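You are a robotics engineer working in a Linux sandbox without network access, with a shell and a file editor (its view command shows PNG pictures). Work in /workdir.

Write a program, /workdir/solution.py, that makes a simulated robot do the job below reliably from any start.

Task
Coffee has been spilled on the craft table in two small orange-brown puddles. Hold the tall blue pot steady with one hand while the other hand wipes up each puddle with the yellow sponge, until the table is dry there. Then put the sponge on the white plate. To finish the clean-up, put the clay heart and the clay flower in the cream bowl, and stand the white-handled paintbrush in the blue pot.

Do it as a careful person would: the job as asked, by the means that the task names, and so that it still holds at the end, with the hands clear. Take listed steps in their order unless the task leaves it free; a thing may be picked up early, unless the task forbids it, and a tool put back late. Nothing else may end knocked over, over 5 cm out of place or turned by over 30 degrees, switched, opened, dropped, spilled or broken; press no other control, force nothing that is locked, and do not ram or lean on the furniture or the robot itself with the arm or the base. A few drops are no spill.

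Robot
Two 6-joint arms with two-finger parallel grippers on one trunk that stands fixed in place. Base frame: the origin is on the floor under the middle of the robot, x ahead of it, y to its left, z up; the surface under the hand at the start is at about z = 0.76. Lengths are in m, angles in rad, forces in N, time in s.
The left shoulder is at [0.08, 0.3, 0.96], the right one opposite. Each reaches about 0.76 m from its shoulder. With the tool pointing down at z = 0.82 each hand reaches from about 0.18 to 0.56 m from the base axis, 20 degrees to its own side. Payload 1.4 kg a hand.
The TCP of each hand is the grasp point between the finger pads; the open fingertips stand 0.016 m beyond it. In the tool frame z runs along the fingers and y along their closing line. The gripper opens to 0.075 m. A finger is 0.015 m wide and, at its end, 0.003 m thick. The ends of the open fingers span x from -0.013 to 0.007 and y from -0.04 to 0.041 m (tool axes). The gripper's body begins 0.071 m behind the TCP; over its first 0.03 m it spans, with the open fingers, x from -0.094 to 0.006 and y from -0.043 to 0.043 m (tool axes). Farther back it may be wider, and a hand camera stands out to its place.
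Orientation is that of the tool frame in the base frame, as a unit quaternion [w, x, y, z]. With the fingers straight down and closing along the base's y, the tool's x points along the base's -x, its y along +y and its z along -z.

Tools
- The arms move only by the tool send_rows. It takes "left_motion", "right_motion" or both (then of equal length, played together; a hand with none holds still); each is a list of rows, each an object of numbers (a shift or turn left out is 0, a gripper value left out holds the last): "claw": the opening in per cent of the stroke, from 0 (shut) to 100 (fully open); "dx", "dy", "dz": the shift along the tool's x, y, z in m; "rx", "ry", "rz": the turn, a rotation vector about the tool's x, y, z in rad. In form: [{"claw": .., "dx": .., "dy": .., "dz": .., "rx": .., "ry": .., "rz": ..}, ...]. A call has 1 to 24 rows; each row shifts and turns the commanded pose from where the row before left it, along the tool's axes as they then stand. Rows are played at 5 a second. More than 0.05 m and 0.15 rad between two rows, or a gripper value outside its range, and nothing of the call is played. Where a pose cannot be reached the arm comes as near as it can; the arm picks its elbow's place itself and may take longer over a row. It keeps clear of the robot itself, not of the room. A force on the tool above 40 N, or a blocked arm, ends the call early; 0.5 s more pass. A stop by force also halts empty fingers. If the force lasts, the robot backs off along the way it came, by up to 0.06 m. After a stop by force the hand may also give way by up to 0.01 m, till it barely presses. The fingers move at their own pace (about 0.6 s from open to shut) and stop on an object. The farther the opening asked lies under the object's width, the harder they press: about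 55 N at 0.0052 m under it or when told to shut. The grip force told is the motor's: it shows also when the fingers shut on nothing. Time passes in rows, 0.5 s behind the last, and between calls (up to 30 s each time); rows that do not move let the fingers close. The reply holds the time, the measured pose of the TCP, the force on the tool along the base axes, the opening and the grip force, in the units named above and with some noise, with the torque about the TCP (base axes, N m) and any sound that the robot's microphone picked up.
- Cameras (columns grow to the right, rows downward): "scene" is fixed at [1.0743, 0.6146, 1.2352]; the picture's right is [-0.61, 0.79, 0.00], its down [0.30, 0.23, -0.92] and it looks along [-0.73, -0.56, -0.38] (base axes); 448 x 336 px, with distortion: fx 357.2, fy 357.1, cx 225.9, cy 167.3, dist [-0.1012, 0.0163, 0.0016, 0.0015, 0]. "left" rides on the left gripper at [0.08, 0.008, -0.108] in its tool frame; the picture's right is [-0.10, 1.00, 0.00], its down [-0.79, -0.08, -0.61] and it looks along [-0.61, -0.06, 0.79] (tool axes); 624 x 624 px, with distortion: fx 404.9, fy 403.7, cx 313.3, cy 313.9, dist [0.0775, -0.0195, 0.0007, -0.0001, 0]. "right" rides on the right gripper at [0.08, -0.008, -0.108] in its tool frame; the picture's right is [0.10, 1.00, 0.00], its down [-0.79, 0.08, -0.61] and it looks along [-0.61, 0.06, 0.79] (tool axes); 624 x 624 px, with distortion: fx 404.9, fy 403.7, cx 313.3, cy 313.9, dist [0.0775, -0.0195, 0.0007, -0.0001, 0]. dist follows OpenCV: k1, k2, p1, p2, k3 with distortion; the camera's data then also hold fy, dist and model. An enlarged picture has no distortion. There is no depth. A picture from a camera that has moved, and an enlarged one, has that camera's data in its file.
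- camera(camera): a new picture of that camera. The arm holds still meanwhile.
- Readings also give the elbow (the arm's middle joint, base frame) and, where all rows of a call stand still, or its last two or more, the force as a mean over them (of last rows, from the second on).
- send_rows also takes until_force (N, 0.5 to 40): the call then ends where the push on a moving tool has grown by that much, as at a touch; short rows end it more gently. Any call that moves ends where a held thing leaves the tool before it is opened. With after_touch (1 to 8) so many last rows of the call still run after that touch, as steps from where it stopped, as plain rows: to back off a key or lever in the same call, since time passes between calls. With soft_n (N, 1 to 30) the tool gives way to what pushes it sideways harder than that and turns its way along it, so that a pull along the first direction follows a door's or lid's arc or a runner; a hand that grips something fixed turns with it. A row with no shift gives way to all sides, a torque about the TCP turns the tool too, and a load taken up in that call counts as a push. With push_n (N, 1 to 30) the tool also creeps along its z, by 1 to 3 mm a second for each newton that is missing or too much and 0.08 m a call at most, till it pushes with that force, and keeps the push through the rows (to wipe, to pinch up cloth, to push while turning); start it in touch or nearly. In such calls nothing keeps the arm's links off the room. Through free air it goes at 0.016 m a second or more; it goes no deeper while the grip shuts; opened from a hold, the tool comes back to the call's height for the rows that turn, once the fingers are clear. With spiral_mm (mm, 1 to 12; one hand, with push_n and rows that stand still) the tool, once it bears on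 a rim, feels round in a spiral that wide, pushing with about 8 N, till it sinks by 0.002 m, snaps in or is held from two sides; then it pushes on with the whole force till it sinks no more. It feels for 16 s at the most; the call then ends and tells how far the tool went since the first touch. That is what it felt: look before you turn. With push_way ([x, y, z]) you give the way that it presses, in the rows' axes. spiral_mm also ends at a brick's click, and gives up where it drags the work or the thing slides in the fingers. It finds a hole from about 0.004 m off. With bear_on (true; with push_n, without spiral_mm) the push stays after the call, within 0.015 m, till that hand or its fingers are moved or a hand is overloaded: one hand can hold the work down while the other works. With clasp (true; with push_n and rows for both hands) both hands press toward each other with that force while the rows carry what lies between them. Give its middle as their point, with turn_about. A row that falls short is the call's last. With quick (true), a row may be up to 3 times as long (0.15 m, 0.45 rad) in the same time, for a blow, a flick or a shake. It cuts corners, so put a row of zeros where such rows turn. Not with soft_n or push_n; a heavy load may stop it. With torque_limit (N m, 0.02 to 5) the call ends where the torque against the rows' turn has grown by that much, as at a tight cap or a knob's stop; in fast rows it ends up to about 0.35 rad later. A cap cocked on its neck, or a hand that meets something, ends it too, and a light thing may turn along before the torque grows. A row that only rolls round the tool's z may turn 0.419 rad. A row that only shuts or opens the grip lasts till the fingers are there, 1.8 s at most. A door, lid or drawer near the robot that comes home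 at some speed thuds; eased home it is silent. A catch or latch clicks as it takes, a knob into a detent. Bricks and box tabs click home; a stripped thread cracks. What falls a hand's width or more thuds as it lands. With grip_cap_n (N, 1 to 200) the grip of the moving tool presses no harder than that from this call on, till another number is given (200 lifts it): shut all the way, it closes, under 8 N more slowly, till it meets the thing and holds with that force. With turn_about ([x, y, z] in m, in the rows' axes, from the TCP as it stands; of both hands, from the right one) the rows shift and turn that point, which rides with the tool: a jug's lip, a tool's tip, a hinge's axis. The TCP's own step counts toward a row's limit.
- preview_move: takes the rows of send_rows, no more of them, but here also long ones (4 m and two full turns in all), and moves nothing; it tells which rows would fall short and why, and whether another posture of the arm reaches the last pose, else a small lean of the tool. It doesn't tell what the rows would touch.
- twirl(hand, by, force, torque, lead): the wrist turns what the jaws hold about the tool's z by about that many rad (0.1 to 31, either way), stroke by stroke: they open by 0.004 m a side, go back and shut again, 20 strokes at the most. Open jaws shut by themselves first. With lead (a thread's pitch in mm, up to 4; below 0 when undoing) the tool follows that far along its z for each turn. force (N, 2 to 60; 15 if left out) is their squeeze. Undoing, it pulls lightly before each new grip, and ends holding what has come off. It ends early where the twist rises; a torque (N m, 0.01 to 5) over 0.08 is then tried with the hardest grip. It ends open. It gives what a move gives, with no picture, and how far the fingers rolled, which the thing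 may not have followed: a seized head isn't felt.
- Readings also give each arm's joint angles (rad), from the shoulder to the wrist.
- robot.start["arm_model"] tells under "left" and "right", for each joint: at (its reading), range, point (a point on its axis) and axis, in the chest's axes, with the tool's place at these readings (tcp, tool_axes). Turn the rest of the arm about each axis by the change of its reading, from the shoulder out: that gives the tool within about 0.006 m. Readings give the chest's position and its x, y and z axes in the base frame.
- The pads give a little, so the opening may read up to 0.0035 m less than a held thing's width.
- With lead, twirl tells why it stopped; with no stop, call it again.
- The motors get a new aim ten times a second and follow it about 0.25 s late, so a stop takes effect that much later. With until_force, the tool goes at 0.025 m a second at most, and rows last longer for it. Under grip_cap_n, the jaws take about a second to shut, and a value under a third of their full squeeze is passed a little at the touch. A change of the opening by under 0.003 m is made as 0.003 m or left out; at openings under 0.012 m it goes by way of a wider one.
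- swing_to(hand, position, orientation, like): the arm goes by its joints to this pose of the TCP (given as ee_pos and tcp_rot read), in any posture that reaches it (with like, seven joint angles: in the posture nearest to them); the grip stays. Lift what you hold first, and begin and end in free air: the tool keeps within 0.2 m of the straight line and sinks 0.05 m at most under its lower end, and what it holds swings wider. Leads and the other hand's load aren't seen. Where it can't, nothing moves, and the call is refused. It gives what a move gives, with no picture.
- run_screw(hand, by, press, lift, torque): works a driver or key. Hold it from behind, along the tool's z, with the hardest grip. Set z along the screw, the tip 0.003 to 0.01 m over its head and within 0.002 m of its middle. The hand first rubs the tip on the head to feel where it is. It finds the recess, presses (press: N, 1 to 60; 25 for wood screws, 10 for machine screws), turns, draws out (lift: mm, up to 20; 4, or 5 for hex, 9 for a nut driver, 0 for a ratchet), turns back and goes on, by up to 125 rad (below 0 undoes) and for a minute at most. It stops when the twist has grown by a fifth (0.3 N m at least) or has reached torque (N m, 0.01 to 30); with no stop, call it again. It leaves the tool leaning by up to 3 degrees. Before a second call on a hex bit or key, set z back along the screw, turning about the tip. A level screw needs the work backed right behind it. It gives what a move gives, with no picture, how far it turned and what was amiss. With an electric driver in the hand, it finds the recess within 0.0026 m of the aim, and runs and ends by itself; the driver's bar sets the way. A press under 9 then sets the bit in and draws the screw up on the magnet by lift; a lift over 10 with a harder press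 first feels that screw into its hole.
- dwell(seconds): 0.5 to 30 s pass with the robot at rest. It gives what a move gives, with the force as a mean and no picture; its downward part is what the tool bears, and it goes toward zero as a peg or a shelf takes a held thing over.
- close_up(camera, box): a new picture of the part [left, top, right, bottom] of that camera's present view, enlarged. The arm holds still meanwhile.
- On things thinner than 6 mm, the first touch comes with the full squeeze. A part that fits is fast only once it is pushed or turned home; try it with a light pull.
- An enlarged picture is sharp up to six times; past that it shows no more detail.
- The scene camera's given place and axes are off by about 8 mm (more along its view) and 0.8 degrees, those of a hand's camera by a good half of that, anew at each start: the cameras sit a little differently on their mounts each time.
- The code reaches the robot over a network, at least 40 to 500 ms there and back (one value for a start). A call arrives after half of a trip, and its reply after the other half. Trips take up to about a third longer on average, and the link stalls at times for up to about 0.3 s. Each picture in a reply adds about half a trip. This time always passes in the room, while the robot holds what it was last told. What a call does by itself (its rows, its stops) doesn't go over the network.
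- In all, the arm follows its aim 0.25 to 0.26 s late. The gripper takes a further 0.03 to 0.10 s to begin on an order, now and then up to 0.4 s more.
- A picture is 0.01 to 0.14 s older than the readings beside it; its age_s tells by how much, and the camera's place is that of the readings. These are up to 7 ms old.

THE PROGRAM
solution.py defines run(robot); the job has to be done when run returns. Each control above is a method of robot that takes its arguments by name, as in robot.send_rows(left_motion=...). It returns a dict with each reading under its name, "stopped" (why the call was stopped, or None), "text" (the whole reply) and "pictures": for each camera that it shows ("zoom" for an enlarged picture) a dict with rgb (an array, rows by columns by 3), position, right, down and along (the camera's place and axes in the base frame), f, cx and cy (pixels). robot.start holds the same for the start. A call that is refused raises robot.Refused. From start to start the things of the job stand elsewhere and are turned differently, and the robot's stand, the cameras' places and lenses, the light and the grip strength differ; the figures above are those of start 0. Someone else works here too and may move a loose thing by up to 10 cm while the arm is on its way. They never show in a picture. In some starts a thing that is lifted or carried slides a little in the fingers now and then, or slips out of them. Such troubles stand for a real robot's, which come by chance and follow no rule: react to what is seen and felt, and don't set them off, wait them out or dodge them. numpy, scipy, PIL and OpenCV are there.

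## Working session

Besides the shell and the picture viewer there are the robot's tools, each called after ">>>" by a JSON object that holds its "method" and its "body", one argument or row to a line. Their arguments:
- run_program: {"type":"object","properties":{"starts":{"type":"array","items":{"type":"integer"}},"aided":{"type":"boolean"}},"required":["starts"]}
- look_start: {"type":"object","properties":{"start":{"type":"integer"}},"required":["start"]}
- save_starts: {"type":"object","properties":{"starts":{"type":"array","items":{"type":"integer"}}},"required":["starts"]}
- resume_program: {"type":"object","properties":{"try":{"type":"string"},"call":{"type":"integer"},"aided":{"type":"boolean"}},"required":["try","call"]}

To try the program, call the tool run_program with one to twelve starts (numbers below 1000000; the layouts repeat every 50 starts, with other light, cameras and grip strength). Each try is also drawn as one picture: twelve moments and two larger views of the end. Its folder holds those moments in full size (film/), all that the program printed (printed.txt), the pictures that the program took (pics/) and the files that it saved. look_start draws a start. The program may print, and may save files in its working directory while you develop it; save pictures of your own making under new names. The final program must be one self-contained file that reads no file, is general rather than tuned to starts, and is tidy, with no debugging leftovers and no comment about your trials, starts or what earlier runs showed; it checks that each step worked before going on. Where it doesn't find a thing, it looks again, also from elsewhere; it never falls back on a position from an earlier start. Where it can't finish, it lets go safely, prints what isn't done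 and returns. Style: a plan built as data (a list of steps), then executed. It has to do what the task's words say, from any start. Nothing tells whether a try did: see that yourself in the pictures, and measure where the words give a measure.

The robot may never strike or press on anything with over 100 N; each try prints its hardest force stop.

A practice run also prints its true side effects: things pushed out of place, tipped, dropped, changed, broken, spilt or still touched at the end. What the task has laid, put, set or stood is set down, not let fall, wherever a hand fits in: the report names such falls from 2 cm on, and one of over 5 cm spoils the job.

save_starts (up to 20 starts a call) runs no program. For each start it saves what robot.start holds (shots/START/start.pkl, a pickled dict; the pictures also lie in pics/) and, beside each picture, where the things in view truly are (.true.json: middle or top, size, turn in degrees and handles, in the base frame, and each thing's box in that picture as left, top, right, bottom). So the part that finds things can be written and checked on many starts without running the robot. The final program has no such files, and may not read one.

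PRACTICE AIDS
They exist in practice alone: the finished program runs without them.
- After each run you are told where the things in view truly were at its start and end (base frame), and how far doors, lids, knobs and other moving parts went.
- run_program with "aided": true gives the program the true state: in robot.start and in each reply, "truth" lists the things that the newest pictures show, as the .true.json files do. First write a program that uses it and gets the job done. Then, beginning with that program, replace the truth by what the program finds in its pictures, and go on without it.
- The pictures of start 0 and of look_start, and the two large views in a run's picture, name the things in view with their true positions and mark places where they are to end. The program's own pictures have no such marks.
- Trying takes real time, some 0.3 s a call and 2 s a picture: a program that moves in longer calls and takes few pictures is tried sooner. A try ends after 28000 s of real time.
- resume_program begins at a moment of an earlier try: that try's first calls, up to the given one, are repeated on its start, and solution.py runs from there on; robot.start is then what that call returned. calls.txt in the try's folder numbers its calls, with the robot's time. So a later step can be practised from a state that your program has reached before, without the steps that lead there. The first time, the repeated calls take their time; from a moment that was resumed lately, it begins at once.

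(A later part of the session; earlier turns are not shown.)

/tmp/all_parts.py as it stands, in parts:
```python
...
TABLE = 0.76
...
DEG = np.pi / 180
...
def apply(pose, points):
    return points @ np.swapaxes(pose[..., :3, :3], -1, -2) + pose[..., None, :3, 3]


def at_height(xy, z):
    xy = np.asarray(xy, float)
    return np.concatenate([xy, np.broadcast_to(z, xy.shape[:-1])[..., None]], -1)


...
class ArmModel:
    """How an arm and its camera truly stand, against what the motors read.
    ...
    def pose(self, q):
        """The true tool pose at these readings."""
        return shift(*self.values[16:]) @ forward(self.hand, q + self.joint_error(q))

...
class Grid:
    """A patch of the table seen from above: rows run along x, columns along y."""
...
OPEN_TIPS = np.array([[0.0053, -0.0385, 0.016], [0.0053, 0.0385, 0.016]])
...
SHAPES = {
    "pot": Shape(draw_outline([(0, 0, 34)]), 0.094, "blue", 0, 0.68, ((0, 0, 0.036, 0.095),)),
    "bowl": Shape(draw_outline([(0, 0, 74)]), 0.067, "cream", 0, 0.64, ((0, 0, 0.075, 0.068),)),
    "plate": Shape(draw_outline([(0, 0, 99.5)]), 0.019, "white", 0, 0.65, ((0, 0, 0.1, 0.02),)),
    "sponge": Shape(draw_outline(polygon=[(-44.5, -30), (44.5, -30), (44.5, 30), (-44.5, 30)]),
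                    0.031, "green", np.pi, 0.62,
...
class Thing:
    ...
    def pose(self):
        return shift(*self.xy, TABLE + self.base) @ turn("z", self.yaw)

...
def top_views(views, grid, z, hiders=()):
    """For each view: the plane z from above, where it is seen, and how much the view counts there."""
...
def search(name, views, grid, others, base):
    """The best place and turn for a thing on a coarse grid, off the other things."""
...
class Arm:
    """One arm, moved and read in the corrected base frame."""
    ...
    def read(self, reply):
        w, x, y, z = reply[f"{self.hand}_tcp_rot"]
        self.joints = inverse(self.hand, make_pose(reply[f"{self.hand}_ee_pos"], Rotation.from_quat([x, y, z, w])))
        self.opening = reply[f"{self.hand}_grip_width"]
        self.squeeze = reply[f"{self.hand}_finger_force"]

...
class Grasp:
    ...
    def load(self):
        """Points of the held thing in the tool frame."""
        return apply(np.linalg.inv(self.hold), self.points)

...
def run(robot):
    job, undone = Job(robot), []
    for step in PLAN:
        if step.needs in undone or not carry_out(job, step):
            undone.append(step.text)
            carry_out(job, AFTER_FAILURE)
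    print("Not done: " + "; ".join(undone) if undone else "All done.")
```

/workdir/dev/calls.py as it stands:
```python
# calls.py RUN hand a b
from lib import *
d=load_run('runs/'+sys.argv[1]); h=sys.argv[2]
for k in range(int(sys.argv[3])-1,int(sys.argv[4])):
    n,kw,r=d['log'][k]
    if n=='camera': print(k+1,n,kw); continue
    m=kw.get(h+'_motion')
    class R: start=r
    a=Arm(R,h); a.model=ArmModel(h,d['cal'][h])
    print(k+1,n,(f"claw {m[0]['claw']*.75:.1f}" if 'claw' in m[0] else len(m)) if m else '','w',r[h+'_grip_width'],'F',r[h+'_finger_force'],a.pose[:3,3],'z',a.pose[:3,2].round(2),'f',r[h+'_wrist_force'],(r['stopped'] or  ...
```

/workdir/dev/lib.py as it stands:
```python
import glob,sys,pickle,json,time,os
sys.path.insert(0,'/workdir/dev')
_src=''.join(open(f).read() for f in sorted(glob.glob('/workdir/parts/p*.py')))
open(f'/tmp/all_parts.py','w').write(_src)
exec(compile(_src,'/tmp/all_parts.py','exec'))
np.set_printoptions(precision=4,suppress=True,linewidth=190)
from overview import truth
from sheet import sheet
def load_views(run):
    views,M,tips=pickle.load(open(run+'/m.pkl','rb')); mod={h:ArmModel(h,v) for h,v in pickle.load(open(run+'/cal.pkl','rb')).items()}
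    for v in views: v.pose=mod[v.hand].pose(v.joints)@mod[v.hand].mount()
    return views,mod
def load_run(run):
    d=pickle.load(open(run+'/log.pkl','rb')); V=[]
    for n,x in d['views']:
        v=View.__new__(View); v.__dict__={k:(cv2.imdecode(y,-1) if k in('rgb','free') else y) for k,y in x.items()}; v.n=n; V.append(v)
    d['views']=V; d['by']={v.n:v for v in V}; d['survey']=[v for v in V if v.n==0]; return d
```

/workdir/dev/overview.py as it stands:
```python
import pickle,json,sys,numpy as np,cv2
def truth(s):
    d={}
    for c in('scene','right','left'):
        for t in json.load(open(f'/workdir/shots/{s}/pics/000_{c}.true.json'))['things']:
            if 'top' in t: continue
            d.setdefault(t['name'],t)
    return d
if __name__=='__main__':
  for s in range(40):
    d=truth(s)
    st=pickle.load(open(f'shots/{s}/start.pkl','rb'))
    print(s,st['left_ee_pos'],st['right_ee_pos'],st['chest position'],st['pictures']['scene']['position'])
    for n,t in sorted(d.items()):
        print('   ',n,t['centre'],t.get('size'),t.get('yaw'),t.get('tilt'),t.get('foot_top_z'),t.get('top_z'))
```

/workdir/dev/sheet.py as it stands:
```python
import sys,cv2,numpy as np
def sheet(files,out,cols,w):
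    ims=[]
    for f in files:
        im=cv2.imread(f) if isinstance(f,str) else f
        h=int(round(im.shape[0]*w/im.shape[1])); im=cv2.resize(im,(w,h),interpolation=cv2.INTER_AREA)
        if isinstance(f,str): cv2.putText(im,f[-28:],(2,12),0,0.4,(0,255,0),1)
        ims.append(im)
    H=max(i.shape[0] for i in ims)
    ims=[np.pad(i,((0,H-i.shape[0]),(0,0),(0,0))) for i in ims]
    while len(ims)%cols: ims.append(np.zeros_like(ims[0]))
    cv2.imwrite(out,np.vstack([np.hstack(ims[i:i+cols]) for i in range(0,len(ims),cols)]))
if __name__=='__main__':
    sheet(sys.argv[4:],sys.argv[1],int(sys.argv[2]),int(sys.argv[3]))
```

View /tmp/a.png

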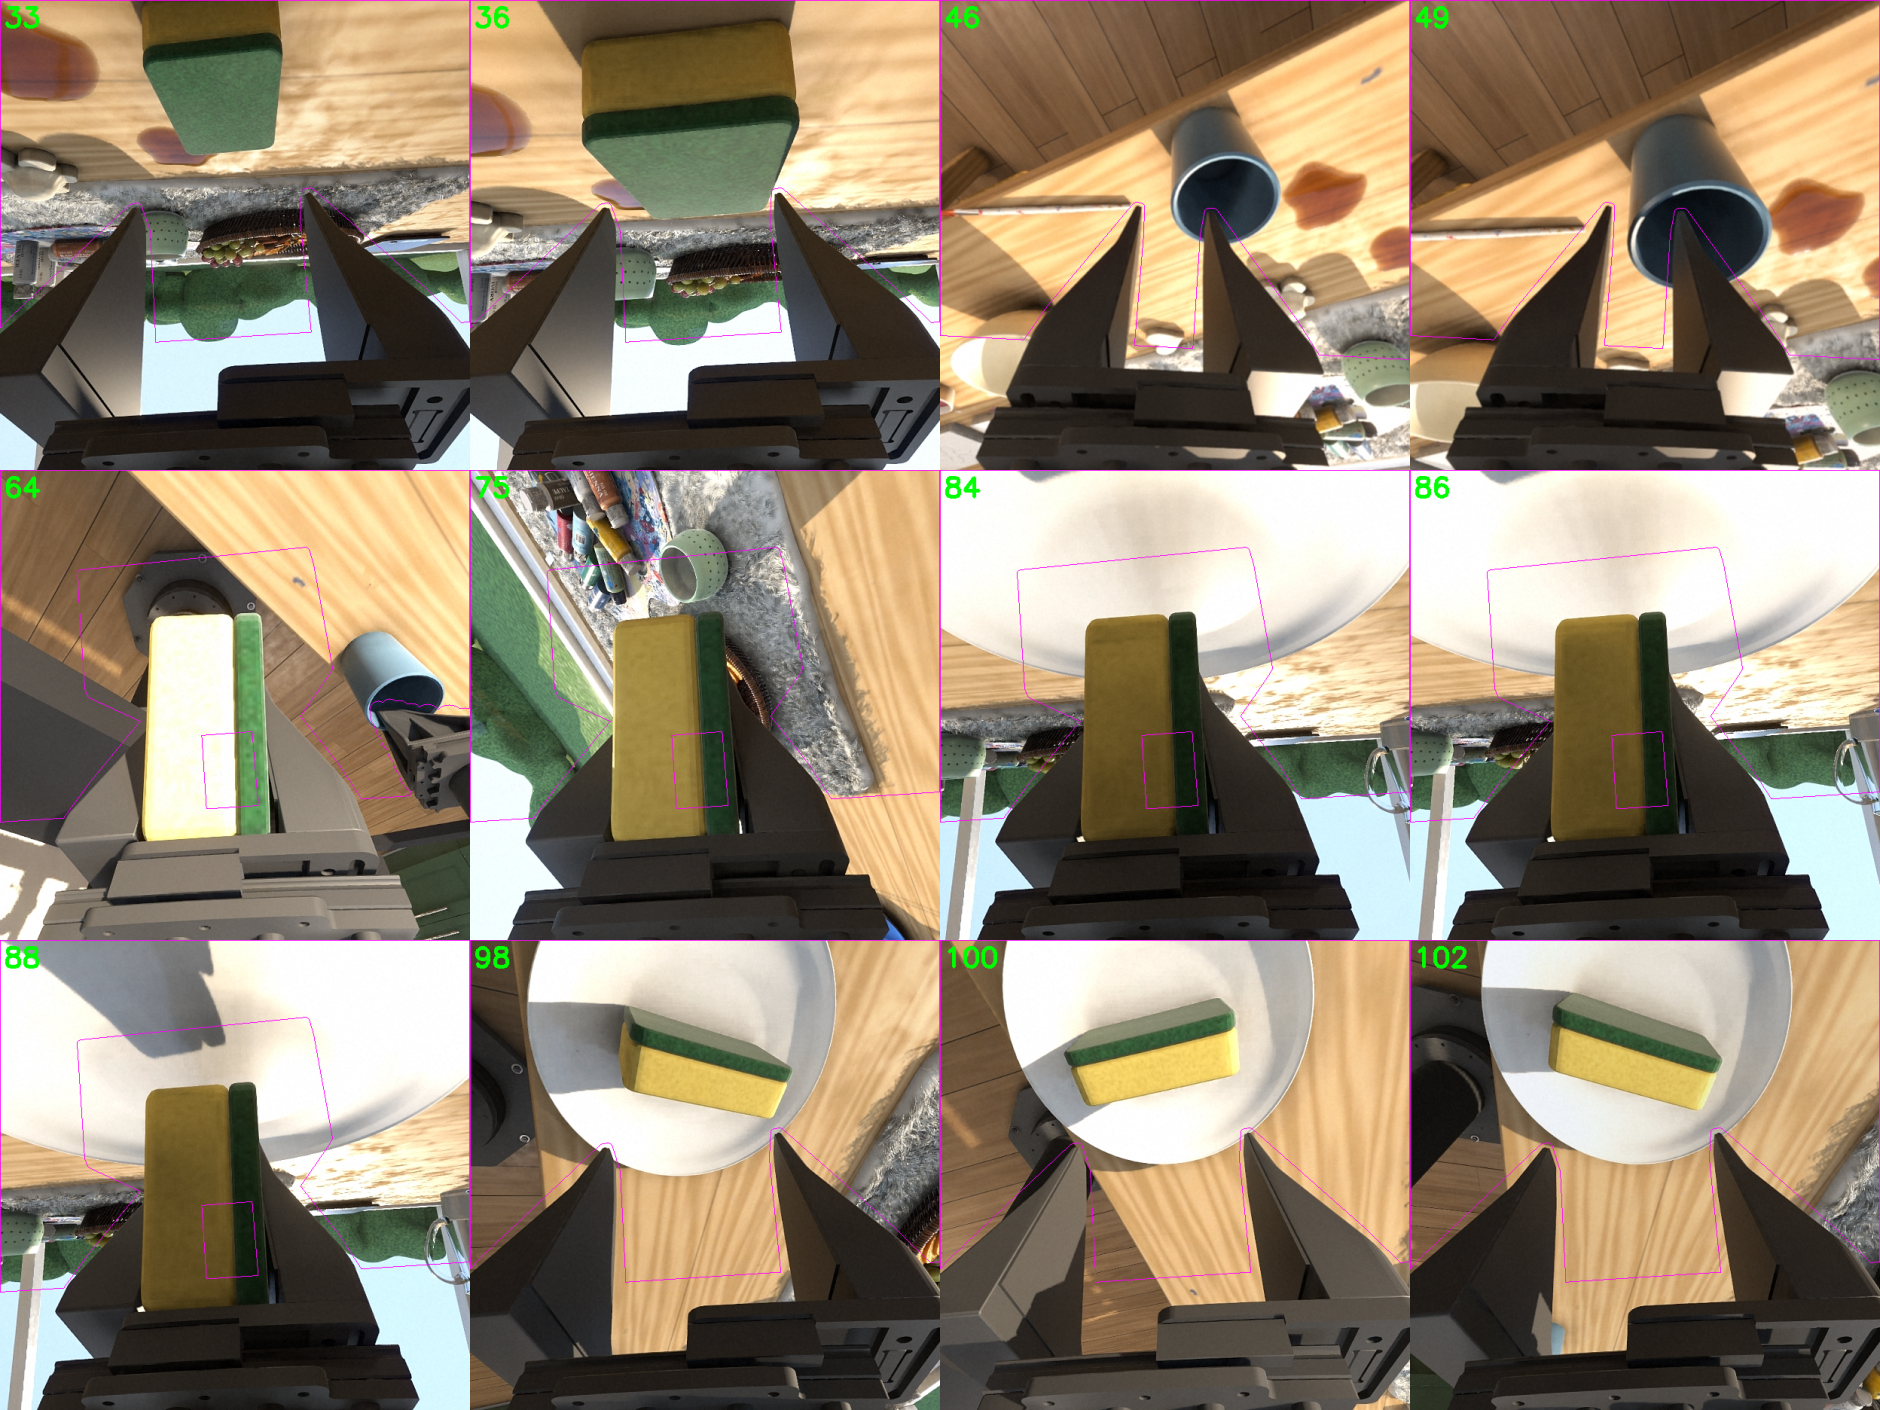

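```bash
cd /workdir && python dev/calls.py 034_start223 left 33 43; cat > dev/t_sp.py <<'E'
import sys; sys.path.insert(0,'dev')
from lib import *
import re
def one(run,verbose=False):
    d=pickle.load(open(f'{run}/log.pkl','rb')); tr=open(run+'/trace.txt').read()
    m=re.search(r'grasp sponge (\w+) w60 tilt(-?\d+).*?\[(\d+)\]    held w([\d.]+)',tr,re.S)
    if not m: return
    h,N=m[1],int(m[3])
    a=Arm.__new__(Arm); a.hand=h; a.model=ArmModel(h,d['cal'][h]); a.grasp=None; T={}; o=[]
    for n,(name,kw,rep) in enumerate(d['log'][:N],1):
        for t in rep.get('truth') or []:
            if isinstance(t,dict) and 'centre' in t: T[t['name']]=t
        if name=='camera': o=[]
        if name=='send_rows' and 'sponge' in T:
            a.read(rep); o.append((a.pose[:3,3],np.array(T['sponge']['centre']),rep[h+'_wrist_force'][2]))
            if verbose and n>N-9: print(n,a.pose[:3,3],apply(a.pose,OPEN_TIPS).ravel(),T['sponge']['centre'],T['sponge'].get('size'))
    if o: return run[5:],m[2],m[4],len(o),round(max(x[2] for x in o[:-1]),1),((o[-1][1]-o[-2][1])*1e3).round(),((o[-1][0]-o[-2][0])*1e3).round()
one('runs/034_start223',True)
for r in sorted(glob.glob('runs/0*')):
    if r[5:8]>='027' and (x:=one(r)): print(*x)
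E
python dev/t_sp.py
```

```text
33 camera {'camera': 'left'}
34 send_rows 6 w 0.0749 F 0.0 [0.4957 0.129  0.8144] z [ 0.64  0.07 -0.77] f [-6.5, 2.0, 1.3]  []
35 send_rows 1 w 0.0749 F 0.1 [0.5007 0.1262 0.8133] z [ 0.64  0.07 -0.77] f [-6.0, 2.3, 2.4]  []
36 camera {'camera': 'left'}
37 send_rows 4 w 0.0749 F 0.1 [0.5058 0.1267 0.7953] z [ 0.65  0.07 -0.75] f [-3.2, 1.4, 5.9]  []
38 send_rows 2 w 0.0749 F 0.0 [0.5032 0.13   0.7902] z [ 0.65  0.08 -0.75] f [-3.0, 2.7, 3.6]  []
39 send_rows 1 w 0.0749 F 0.0 [0.5013 0.1293 0.7874] z [ 0.65  0.08 -0.76] f [1.8, 0.6, 2.5]  []
40 send_rows 1 w 0.0749 F 0.1 [0.4999 0.1308 0.7864] z [ 0.64  0.08 -0.76] f [0.0, 0.4, 3.0]  []
41 send_rows claw 0.0 w 0.0272 F 7.1 [0.4932 0.1288 0.7796] z [ 0.62  0.07 -0.79] f [0.0, 0.8, 2.5]  []
42 send_rows 11 w 0.0272 F 5.9 [0.4653 0.1236 0.867 ] z [ 0.64  0.07 -0.77] f [3.4, -1.2, -2.9]  []
43 dwell  w 0.0272 F 6.2 [0.4649 0.1239 0.8666] z [ 0.63  0.07 -0.77] f [2.8, -1.6, -1.3]  []
34 [0.4957 0.129  0.8144] [0.5062 0.0915 0.7987 0.4975 0.168  0.7988] [0.499, 0.13, 0.776] None
35 [0.5007 0.1262 0.8133] [0.5113 0.0887 0.7976 0.5026 0.1652 0.7976] [0.499, 0.13, 0.776] None
37 [0.5058 0.1267 0.7953] [0.5165 0.0891 0.7799 0.5082 0.1656 0.7797] [0.5, 0.132, 0.779] None
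38 [0.5032 0.13   0.7902] [0.5141 0.0925 0.7745 0.5053 0.169  0.7748] [0.499, 0.136, 0.783] None
39 [0.5013 0.1293 0.7874] [0.5121 0.092  0.7715 0.5032 0.1684 0.7721] [0.499, 0.139, 0.786] None
40 [0.4999 0.1308 0.7864] [0.5105 0.0935 0.7703 0.5016 0.17   0.7713] [0.498, 0.141, 0.787] None
41 [0.4932 0.1288 0.7796] [0.5031 0.0912 0.7637 0.4947 0.1677 0.7638] [0.495, 0.13, 0.793] None
027_start150 30 48.8 3 1.9 [0. 0. 0.] [-0.  0. -1.]
027_start153 25 50.0 2 2.7 [ 1. -1.  0.] [ 0.  0. -1.]
027_start156 45 50.0 4 1.0 [0. 1. 0.] [ 1. -0.  0.]
027_start157 35 49.2 3 2.7 [0. 0. 0.] [ 1.  1. -1.]
027_start162 45 50.3 5 2.4 [ 1. -1.  0.] [0. 0. 0.]
027_start167 40 49.9 3 2.3 [0. 0. 0.] [-0.  0. -1.]
027_start170 35 52.3 2 1.6 [ 2. -1.  0.] [-0. -1. -1.]
027_start173 40 50.4 5 2.1 [0. 2. 0.] [ 0. -0. -0.]
027_start177 40 49.0 3 2.6 [0. 2. 0.] [-1.  1. -2.]
027_start180 40 48.3 3 2.3 [ 1. -3.  0.] [-0. -1. -0.]
027_start186 35 48.3 3 2.9 [ 0. -2.  0.] [ 0. -0. -0.]
027_start188 45 49.3 3 1.8 [ 1. -1.  0.] [ 1.  1. -1.]
028_start151 45 50.4 2 2.6 [0. 1. 0.] [ 1.  0. -1.]
028_start152 30 49.1 3 2.7 [ 0. -1.  0.] [1. 0. 1.]
028_start154 35 47.2 5 1.7 [ 1. -1.  1.] [ 1. -0.  0.]
028_start155 40 50.0 2 1.9 [ 1. -1.  0.] [-0. -0. -1.]
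028_start158 45 49.2 5 3.9 [ 1. -1.  1.] [ 1. -1.  1.]
028_start159 40 51.7 5 2.7 [0. 2. 0.] [0. 0. 0.]
028_start160 40 49.7 5 2.1 [1. 0. 0.] [ 1. -0.  1.]
028_start161 35 51.4 3 2.0 [ 0. -3.  0.] [-1.  1. -1.]
028_start163 45 50.0 3 1.1 [0. 0. 0.] [1. 1. 1.]
028_start164 25 48.8 2 0.5 [-3.  0.  0.] [-1. -0. -1.]
028_start165 45 50.4 3 2.6 [0. 0. 0.] [ 0.  0. -0.]
028_start166 45 49.1 3 1.9 [ 0. -1.  0.] [-1. -0. -2.]
029_start168 30 49.9 3 2.0 [-2.  0.  0.] [-1. -0. -2.]
029_start169 40 49.3 4 2.7 [ 1. -2.  1.] [-1.  1. -1.]
029_start171 30 49.0 3 2.5 [-2. -1.  0.] [-1.  0. -3.]
029_start172 45 52.0 3 2.2 [0. 0. 0.] [-0.  0. -1.]
029_start174 45 51.3 3 3.0 [2. 2. 0.] [-1. -1. -1.]
029_start175 35 49.3 3 1.7 [ 0. -2.  0.] [ 0.  0. -1.]
029_start176 30 48.2 3 1.9 [0. 1. 0.] [ 1.  0. -0.]
029_start178 40 49.7 3 2.8 [1. 1. 0.] [ 0. -0.  0.]
029_start179 45 48.7 3 2.5 [ 0. -3.  0.] [ 0.  0. -0.]
029_start181 40 48.4 2 1.9 [-2. -1.  1.] [-1. -1. -2.]
029_start182 35 44.6 3 3.0 [ 1. -1.  0.] [ 1. -1.  0.]
029_start183 45 47.5 3 2.4 [1. 0. 1.] [ 2. -1.  1.]
032_start184 25 49.0 5 1.5 [0. 0. 0.] [0. 0. 1.]
032_start185 35 49.1 5 4.1 [ 0. -1.  1.] [ 1. -0.  1.]
032_start187 35 49.8 3 2.3 [ 2. -2.  0.] [ 0.  0. -1.]
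032_start189 45 49.9 3 2.3 [1. 0. 0.] [1. 0. 0.]
032_start204 35 50.8 3 2.3 [0. 0. 0.] [ 1.  0. -0.]
032_start213 45 52.6 3 2.7 [0. 3. 0.] [ 1. -1. -0.]
032_start216 45 48.3 3 1.5 [2. 0. 0.] [ 1. -1. -0.]
032_start218 30 50.1 2 0.8 [-1.  0.  0.] [-0. -1. -1.]
032_start222 45 48.6 5 1.9 [2. 2. 1.] [ 3. -0.  2.]
032_start228 40 50.9 3 2.6 [0. 1. 0.] [-0. -0. -1.]
032_start230 40 49.8 3 3.2 [0. 0. 0.] [ 0.  0. -0.]
032_start238 45 48.5 3 3.3 [ 2. -2.  0.] [ 1. -0. -0.]
033_start116 45 51.4 3 3.0 [1. 0. 0.] [-0. -0. -0.]
033_start166 45 48.6 3 2.4 [-1. -1.  0.] [-0.  0. -2.]
033_start200 30 48.6 3 2.9 [ 0. -2.  0.] [ 0. -1. -0.]
033_start201 45 48.4 3 2.7 [0. 2. 0.] [2. 1. 1.]
033_start202 30 48.6 5 3.1 [ 0. -1.  0.] [ 0. -0. -0.]
033_start203 25 47.2 3 2.7 [-1.  0.  0.] [ 0.  0. -1.]
033_start205 40 50.1 5 1.9 [0. 1. 0.] [ 0.  1. -0.]
033_start206 45 52.2 4 1.5 [0. 2. 0.] [-1.  0. -1.]
033_start207 35 49.7 3 3.2 [0. 2. 0.] [ 1. -0.  0.]
033_start208 45 48.7 3 2.5 [0. 1. 1.] [ 1.  1. -0.]
033_start213 45 51.6 4 1.5 [0. 2. 0.] [ 0. -0. -0.]
033_start216 45 50.7 3 2.3 [ 0. -1.  0.] [ 1. -1.  0.]
034_start209 40 49.3 3 1.8 [ 1. -2.  0.] [-1.  0. -1.]
034_start210 40 46.4 2 3.1 [2. 0. 1.] [-0. -2.  0.]
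034_start211 35 51.5 3 3.1 [0. 2. 0.] [ 0.  0. -0.]
034_start212 45 50.4 3 2.0 [ 2. -2.  0.] [ 1.  0. -2.]
034_start214 25 47.5 2 1.8 [0. 0. 0.] [ 1. -0. -1.]
034_start215 45 49.0 4 3.3 [1. 1. 0.] [ 1.  1. -0.]
034_start216 45 49.1 3 1.3 [1. 0. 0.] [ 1. -0. -0.]
034_start217 40 49.8 5 2.5 [ 2. -3.  1.] [ 2. -1.  1.]
034_start219 40 46.6 3 2.4 [0. 0. 0.] [-1. -0. -1.]
034_start220 35 49.1 2 1.6 [ 0. -1.  0.] [ 1. -0. -1.]
034_start221 30 49.0 2 1.6 [0. 0. 0.] [ 1. -0. -1.]
034_start223 40 27.2 5 5.9 [ -3. -11.   6.] [-7. -2. -7.]
```

```bash
cd /workdir && python - <<'E'
import json,glob
for f in sorted(glob.glob('shots/*/pics/*scene*.true.json')+glob.glob('shots/*/*scene*.true.json'))[:6]:
    t=json.load(open(f)); t=t if isinstance(t,list) else t.get('things',t)
    print([x for x in t if 'sponge' in str(x)])
E
cat > dev/t_sp2.py <<'E'
import sys; sys.path.insert(0,'dev')
from lib import *
import re
out=[]
for run in sorted(glob.glob('runs/0*')):
    if run[5:8]<'021': continue
    tr=open(run+'/trace.txt').read()
    m=re.search(r'\[(\d+)\] grasp sponge (\w+) w60 tilt(-?\d+).*?\[(\d+)\]    held w([\d.]+)',tr,re.S)
    if not m: continue
    d=load_run(run); h,N=m[2],int(m[4]); V=[v for v in d['views'] if 0<v.n<N][-2:]
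    a=Arm.__new__(Arm); a.hand=h; a.model=ArmModel(h,d['cal'][h]); a.grasp=None
    T={}
    for n,(name,kw,rep) in enumerate(d['log'][:N],1):
        for t in rep.get('truth') or []:
            if isinstance(t,dict) and t['name']=='sponge': T[n]=np.array(t['centre'])
    a.read(d['log'][N-1][2])
    s=re.search(r'\[%d\]    see sponge\(([^)]*)\)'%V[0].n,tr); x,y,yaw=map(float,s[1].split(','))
    # where the sponge lay across the fingers, in the arm's own estimate
    ref=a.pose[:3,3]+a.pose[:3,2]*.008-(T[N]-T[V[0].n])
    out.append((run[5:],V,Thing('sponge',np.array([x,y]),yaw*DEG),ref,a.pose[:3,1]))
pickle.dump([(r,[v.__dict__ for v in V],t.xy,t.yaw,ref,ax) for r,V,t,ref,ax in out],open('/tmp/sp.pkl','wb')); print(len(out))
ims=[]
for r,V,t,ref,ax in out[-12:]:
    col=[]
    for v in V:
        g=Grid(t.xy-.07,t.xy+.0699,.0005); flat,seen,_=next(top_views([v],g,TABLE+.031)); im=flat[...,::-1].astype(np.uint8).copy(); im[~seen]//=2
        for p in apply(t.pose,at_height(SHAPES['sponge'].outline,0.))[:,:2]: cv2.circle(im,tuple(((p-g.low)/g.step).round().astype(int)[::-1].tolist()),1,(0,0,255),-1)
        col.append(im)
    ims.append(np.vstack(col))
cv2.imwrite('/tmp/a.png',np.vstack([np.hstack(ims[:6]),np.hstack(ims[6:])]))
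E
timeout 550 python dev/t_sp2.py
```

```text
[{'name': 'sponge', 'centre': [0.461, 0.083, 0.776], 'corners': [[0.485, 0.035, 0.777], [0.515, 0.087, 0.763], [0.437, 0.131, 0.763], [0.407, 0.079, 0.763]], 'top_z': 0.792, 'box': [188, 193, 229, 221]}]
[{'name': 'sponge', 'centre': [0.498, 0.09, 0.776], 'corners': [[0.453, 0.06, 0.763], [0.542, 0.06, 0.763], [0.542, 0.12, 0.763], [0.453, 0.12, 0.789]], 'top_z': 0.792, 'box': [269, 179, 300, 203]}]
[{'name': 'sponge', 'centre': [0.486, 0.131, 0.776], 'corners': [[0.516, 0.086, 0.763], [0.539, 0.141, 0.763], [0.456, 0.176, 0.777], [0.433, 0.121, 0.763]], 'top_z': 0.792, 'box': [208, 143, 241, 162]}]
[{'name': 'sponge', 'centre': [0.448, 0.14, 0.776], 'corners': [[0.403, 0.11, 0.763], [0.492, 0.11, 0.763], [0.492, 0.17, 0.763], [0.403, 0.17, 0.789]], 'top_z': 0.792, 'box': [280, 187, 316, 211]}]
[{'name': 'sponge', 'centre': [0.517, 0.143, 0.776], 'corners': [[0.506, 0.09, 0.763], [0.57, 0.153, 0.763], [0.528, 0.196, 0.763], [0.464, 0.133, 0.789]], 'top_z': 0.792, 'box': [308, 179, 347, 200]}]
[{'name': 'sponge', 'centre': [0.549, 0.126, 0.776], 'corners': [[0.508, 0.091, 0.763], [0.597, 0.102, 0.763], [0.59, 0.161, 0.763], [0.501, 0.15, 0.777]], 'top_z': 0.792, 'box': [264, 202, 299, 224]}]
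  File "/workdir/dev/t_sp2.py", line 7, in <module>
    tr=open(run+'/trace.txt').read()
       ~~~~^^^^^^^^^^^^^^^^^^
FileNotFoundError: [Errno 2] No such file or directory: 'runs/022_start101/trace.txt'
```

View /tmp/a.png

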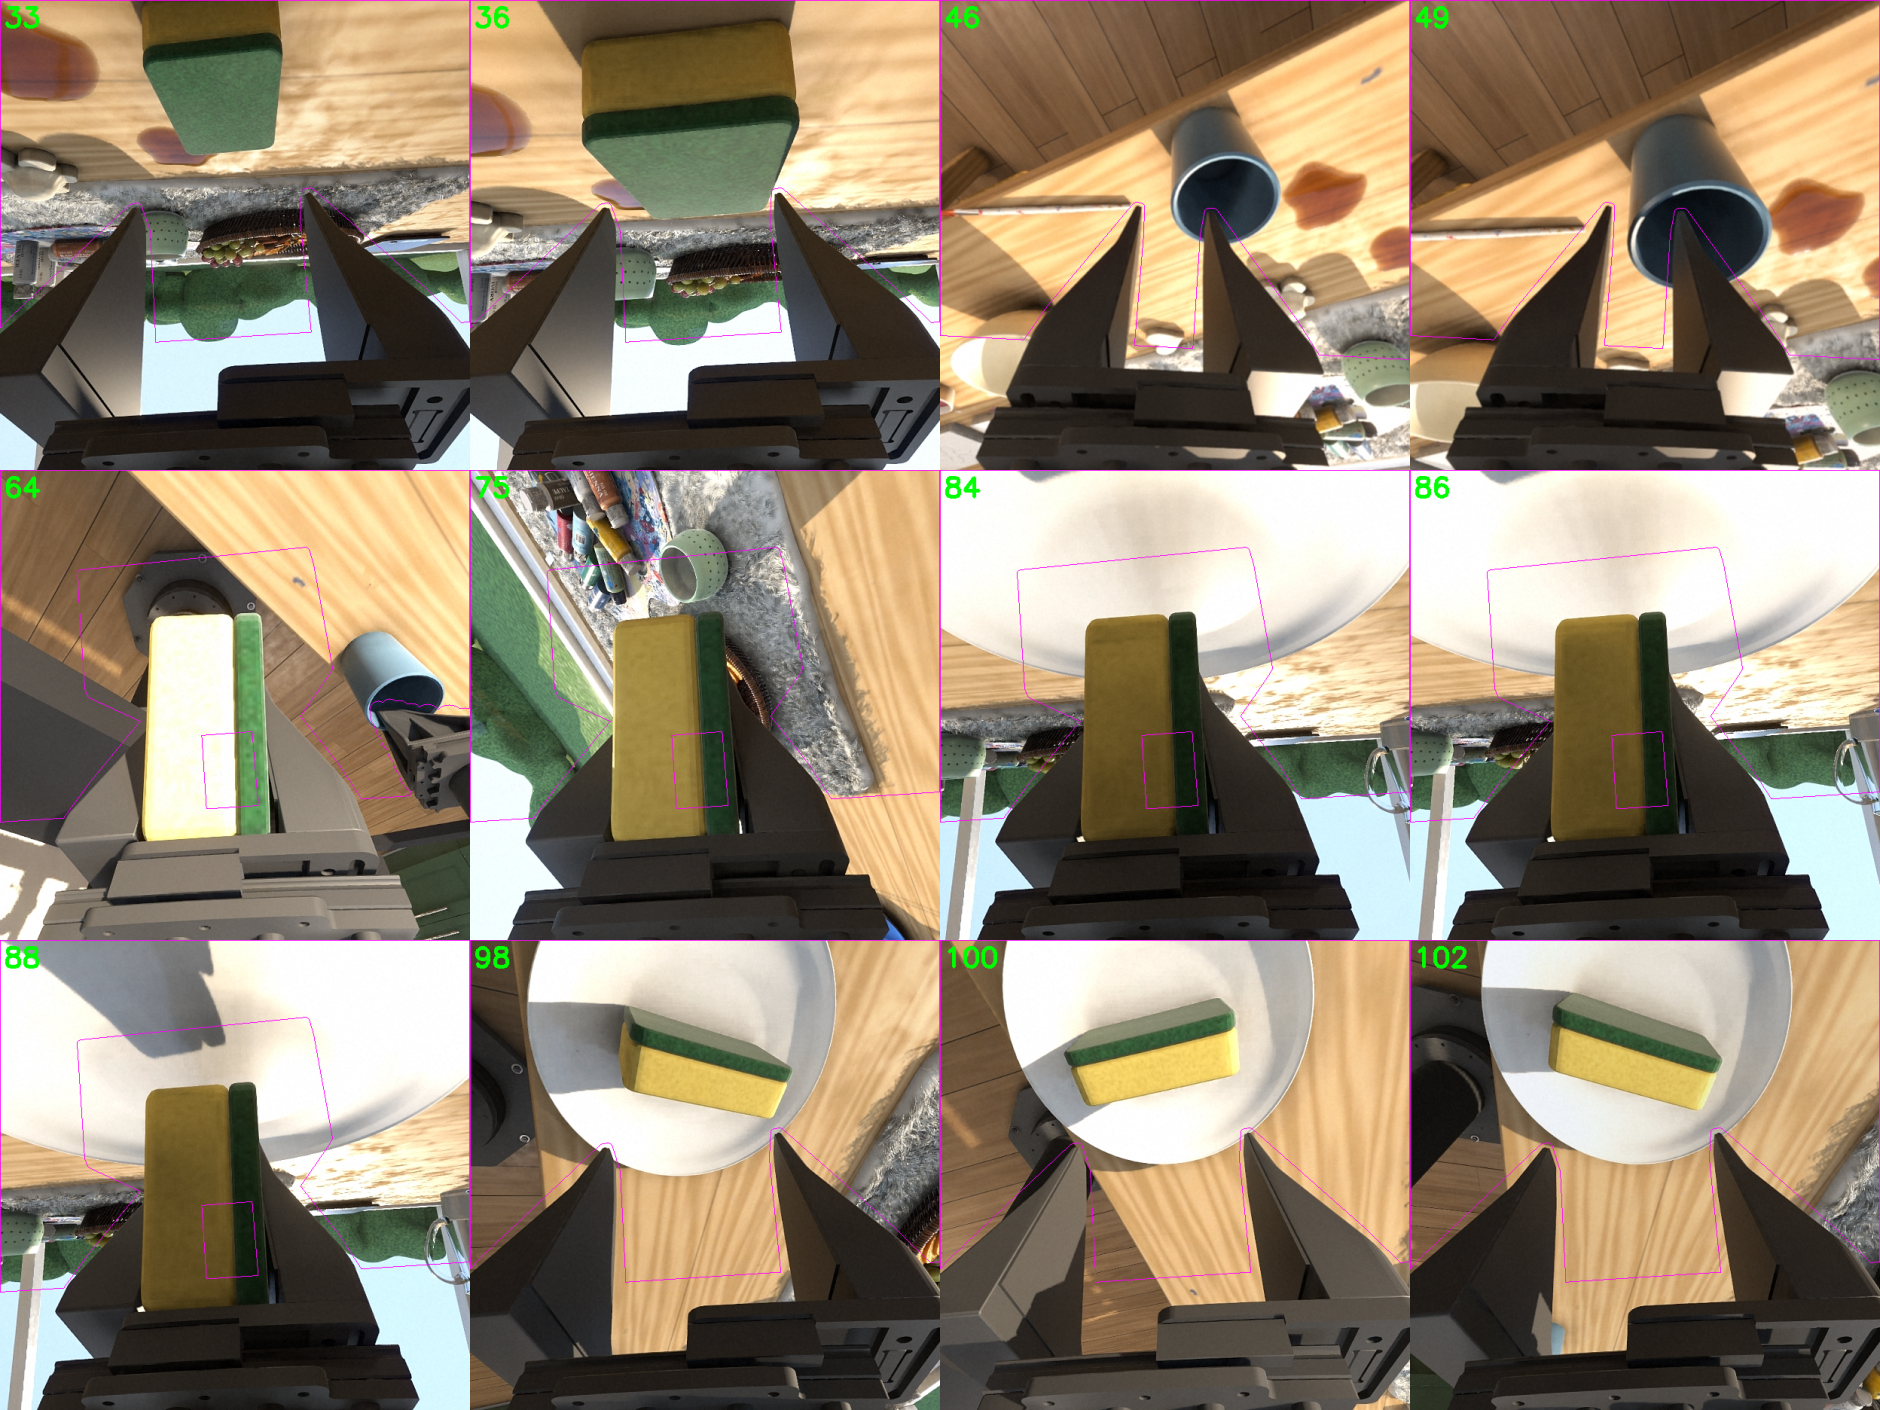

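```bash
cd /workdir && ls && ls dev parts && wc -l parts/*.py && cat dev/t_sp2.py
```

```text
dev
out
parts
pics
runs
shots
solution.py
start0
dev:
ba0.py
ba1.py
ba2.py
base.py
build.sh
calls.py
cals.pkl
e2.py
e3.py
e4.py
e5.py
e6.py
e7.py
ed.py
inhand.pkl
kin0.py
layouts.py
lib.py
mk.sh
mk_inhand.py
mkcal.py
overview.py
rec.py
resume.py
resume_at.py
sheet.py
show.py
sim.py
sim_extra.py
t.sh
t_base.py
t_bowl.py
t_bs.py
t_bs2.py
t_cal.py
t_cap.py
t_check.py
t_false.py
t_find.py
t_in2.py
t_in3.py
t_inhand.py
t_moved.py
t_ov.py
t_ov2.py
t_pinch.py
t_plan.py
t_pot.py
t_press.py
t_room.py
t_shape.py
t_slip.py
t_sp.py
t_sp2.py
t_stiff.py
t_survey.py
t_touch.py
t_track.py
t_track2.py
t_under.py
t_up.py
t_up2.py
t_wood.py
trace.py
truepose.py

parts:
p1_kin.py
p2_view.py
p3_find.py
p4_room.py
p5_arm.py
p6_plan.py
p7_look.py
p8_steps.py
p9_run.py
  198 parts/p1_kin.py
  178 parts/p2_view.py
  312 parts/p3_find.py
   85 parts/p4_room.py
  131 parts/p5_arm.py
  388 parts/p6_plan.py
  206 parts/p7_look.py
  336 parts/p8_steps.py
   47 parts/p9_run.py
 1881 total
import sys; sys.path.insert(0,'dev')
from lib import *
import re
out=[]
for run in sorted(glob.glob('runs/0*')):
    if run[5:8]<'021': continue
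    tr=open(run+'/trace.txt').read()
    m=re.search(r'\[(\d+)\] grasp sponge (\w+) w60 tilt(-?\d+).*?\[(\d+)\]    held w([\d.]+)',tr,re.S)
    if not m: continue
    d=load_run(run); h,N=m[2],int(m[4]); V=[v for v in d['views'] if 0<v.n<N][-2:]
    a=Arm.__new__(Arm); a.hand=h; a.model=ArmModel(h,d['cal'][h]); a.grasp=None
    T={}
    for n,(name,kw,rep) in enumerate(d['log'][:N],1):
        for t in rep.get('truth') or []:
            if isinstance(t,dict) and t['name']=='sponge': T[n]=np.array(t['centre'])
    a.read(d['log'][N-1][2])
    s=re.search(r'\[%d\]    see sponge\(([^)]*)\)'%V[0].n,tr); x,y,yaw=map(float,s[1].split(','))
    # where the sponge lay across the fingers, in the arm's own estimate
    ref=a.pose[:3,3]+a.pose[:3,2]*.008-(T[N]-T[V[0].n])
    out.append((run[5:],V,Thing('sponge',np.array([x,y]),yaw*DEG),ref,a.pose[:3,1]))
pickle.dump([(r,[v.__dict__ for v in V],t.xy,t.yaw,ref,ax) for r,V,t,ref,ax in out],open('/tmp/sp.pkl','wb')); print(len(out))
ims=[]
for r,V,t,ref,ax in out[-12:]:
    col=[]
    for v in V:
        g=Grid(t.xy-.07,t.xy+.0699,.0005); flat,seen,_=next(top_views([v],g,TABLE+.031)); im=flat[...,::-1].astype(np.uint8).copy(); im[~seen]//=2
        for p in apply(t.pose,at_height(SHAPES['sponge'].outline,0.))[:,:2]: cv2.circle(im,tuple(((p-g.low)/g.step).round().astype(int)[::-1].tolist()),1,(0,0,255),-1)
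        col.append(im)
    ims.append(np.vstack(col))
cv2.imwrite('/tmp/a.png',np.vstack([np.hstack(ims[:6]),np.hstack(ims[6:])]))
```

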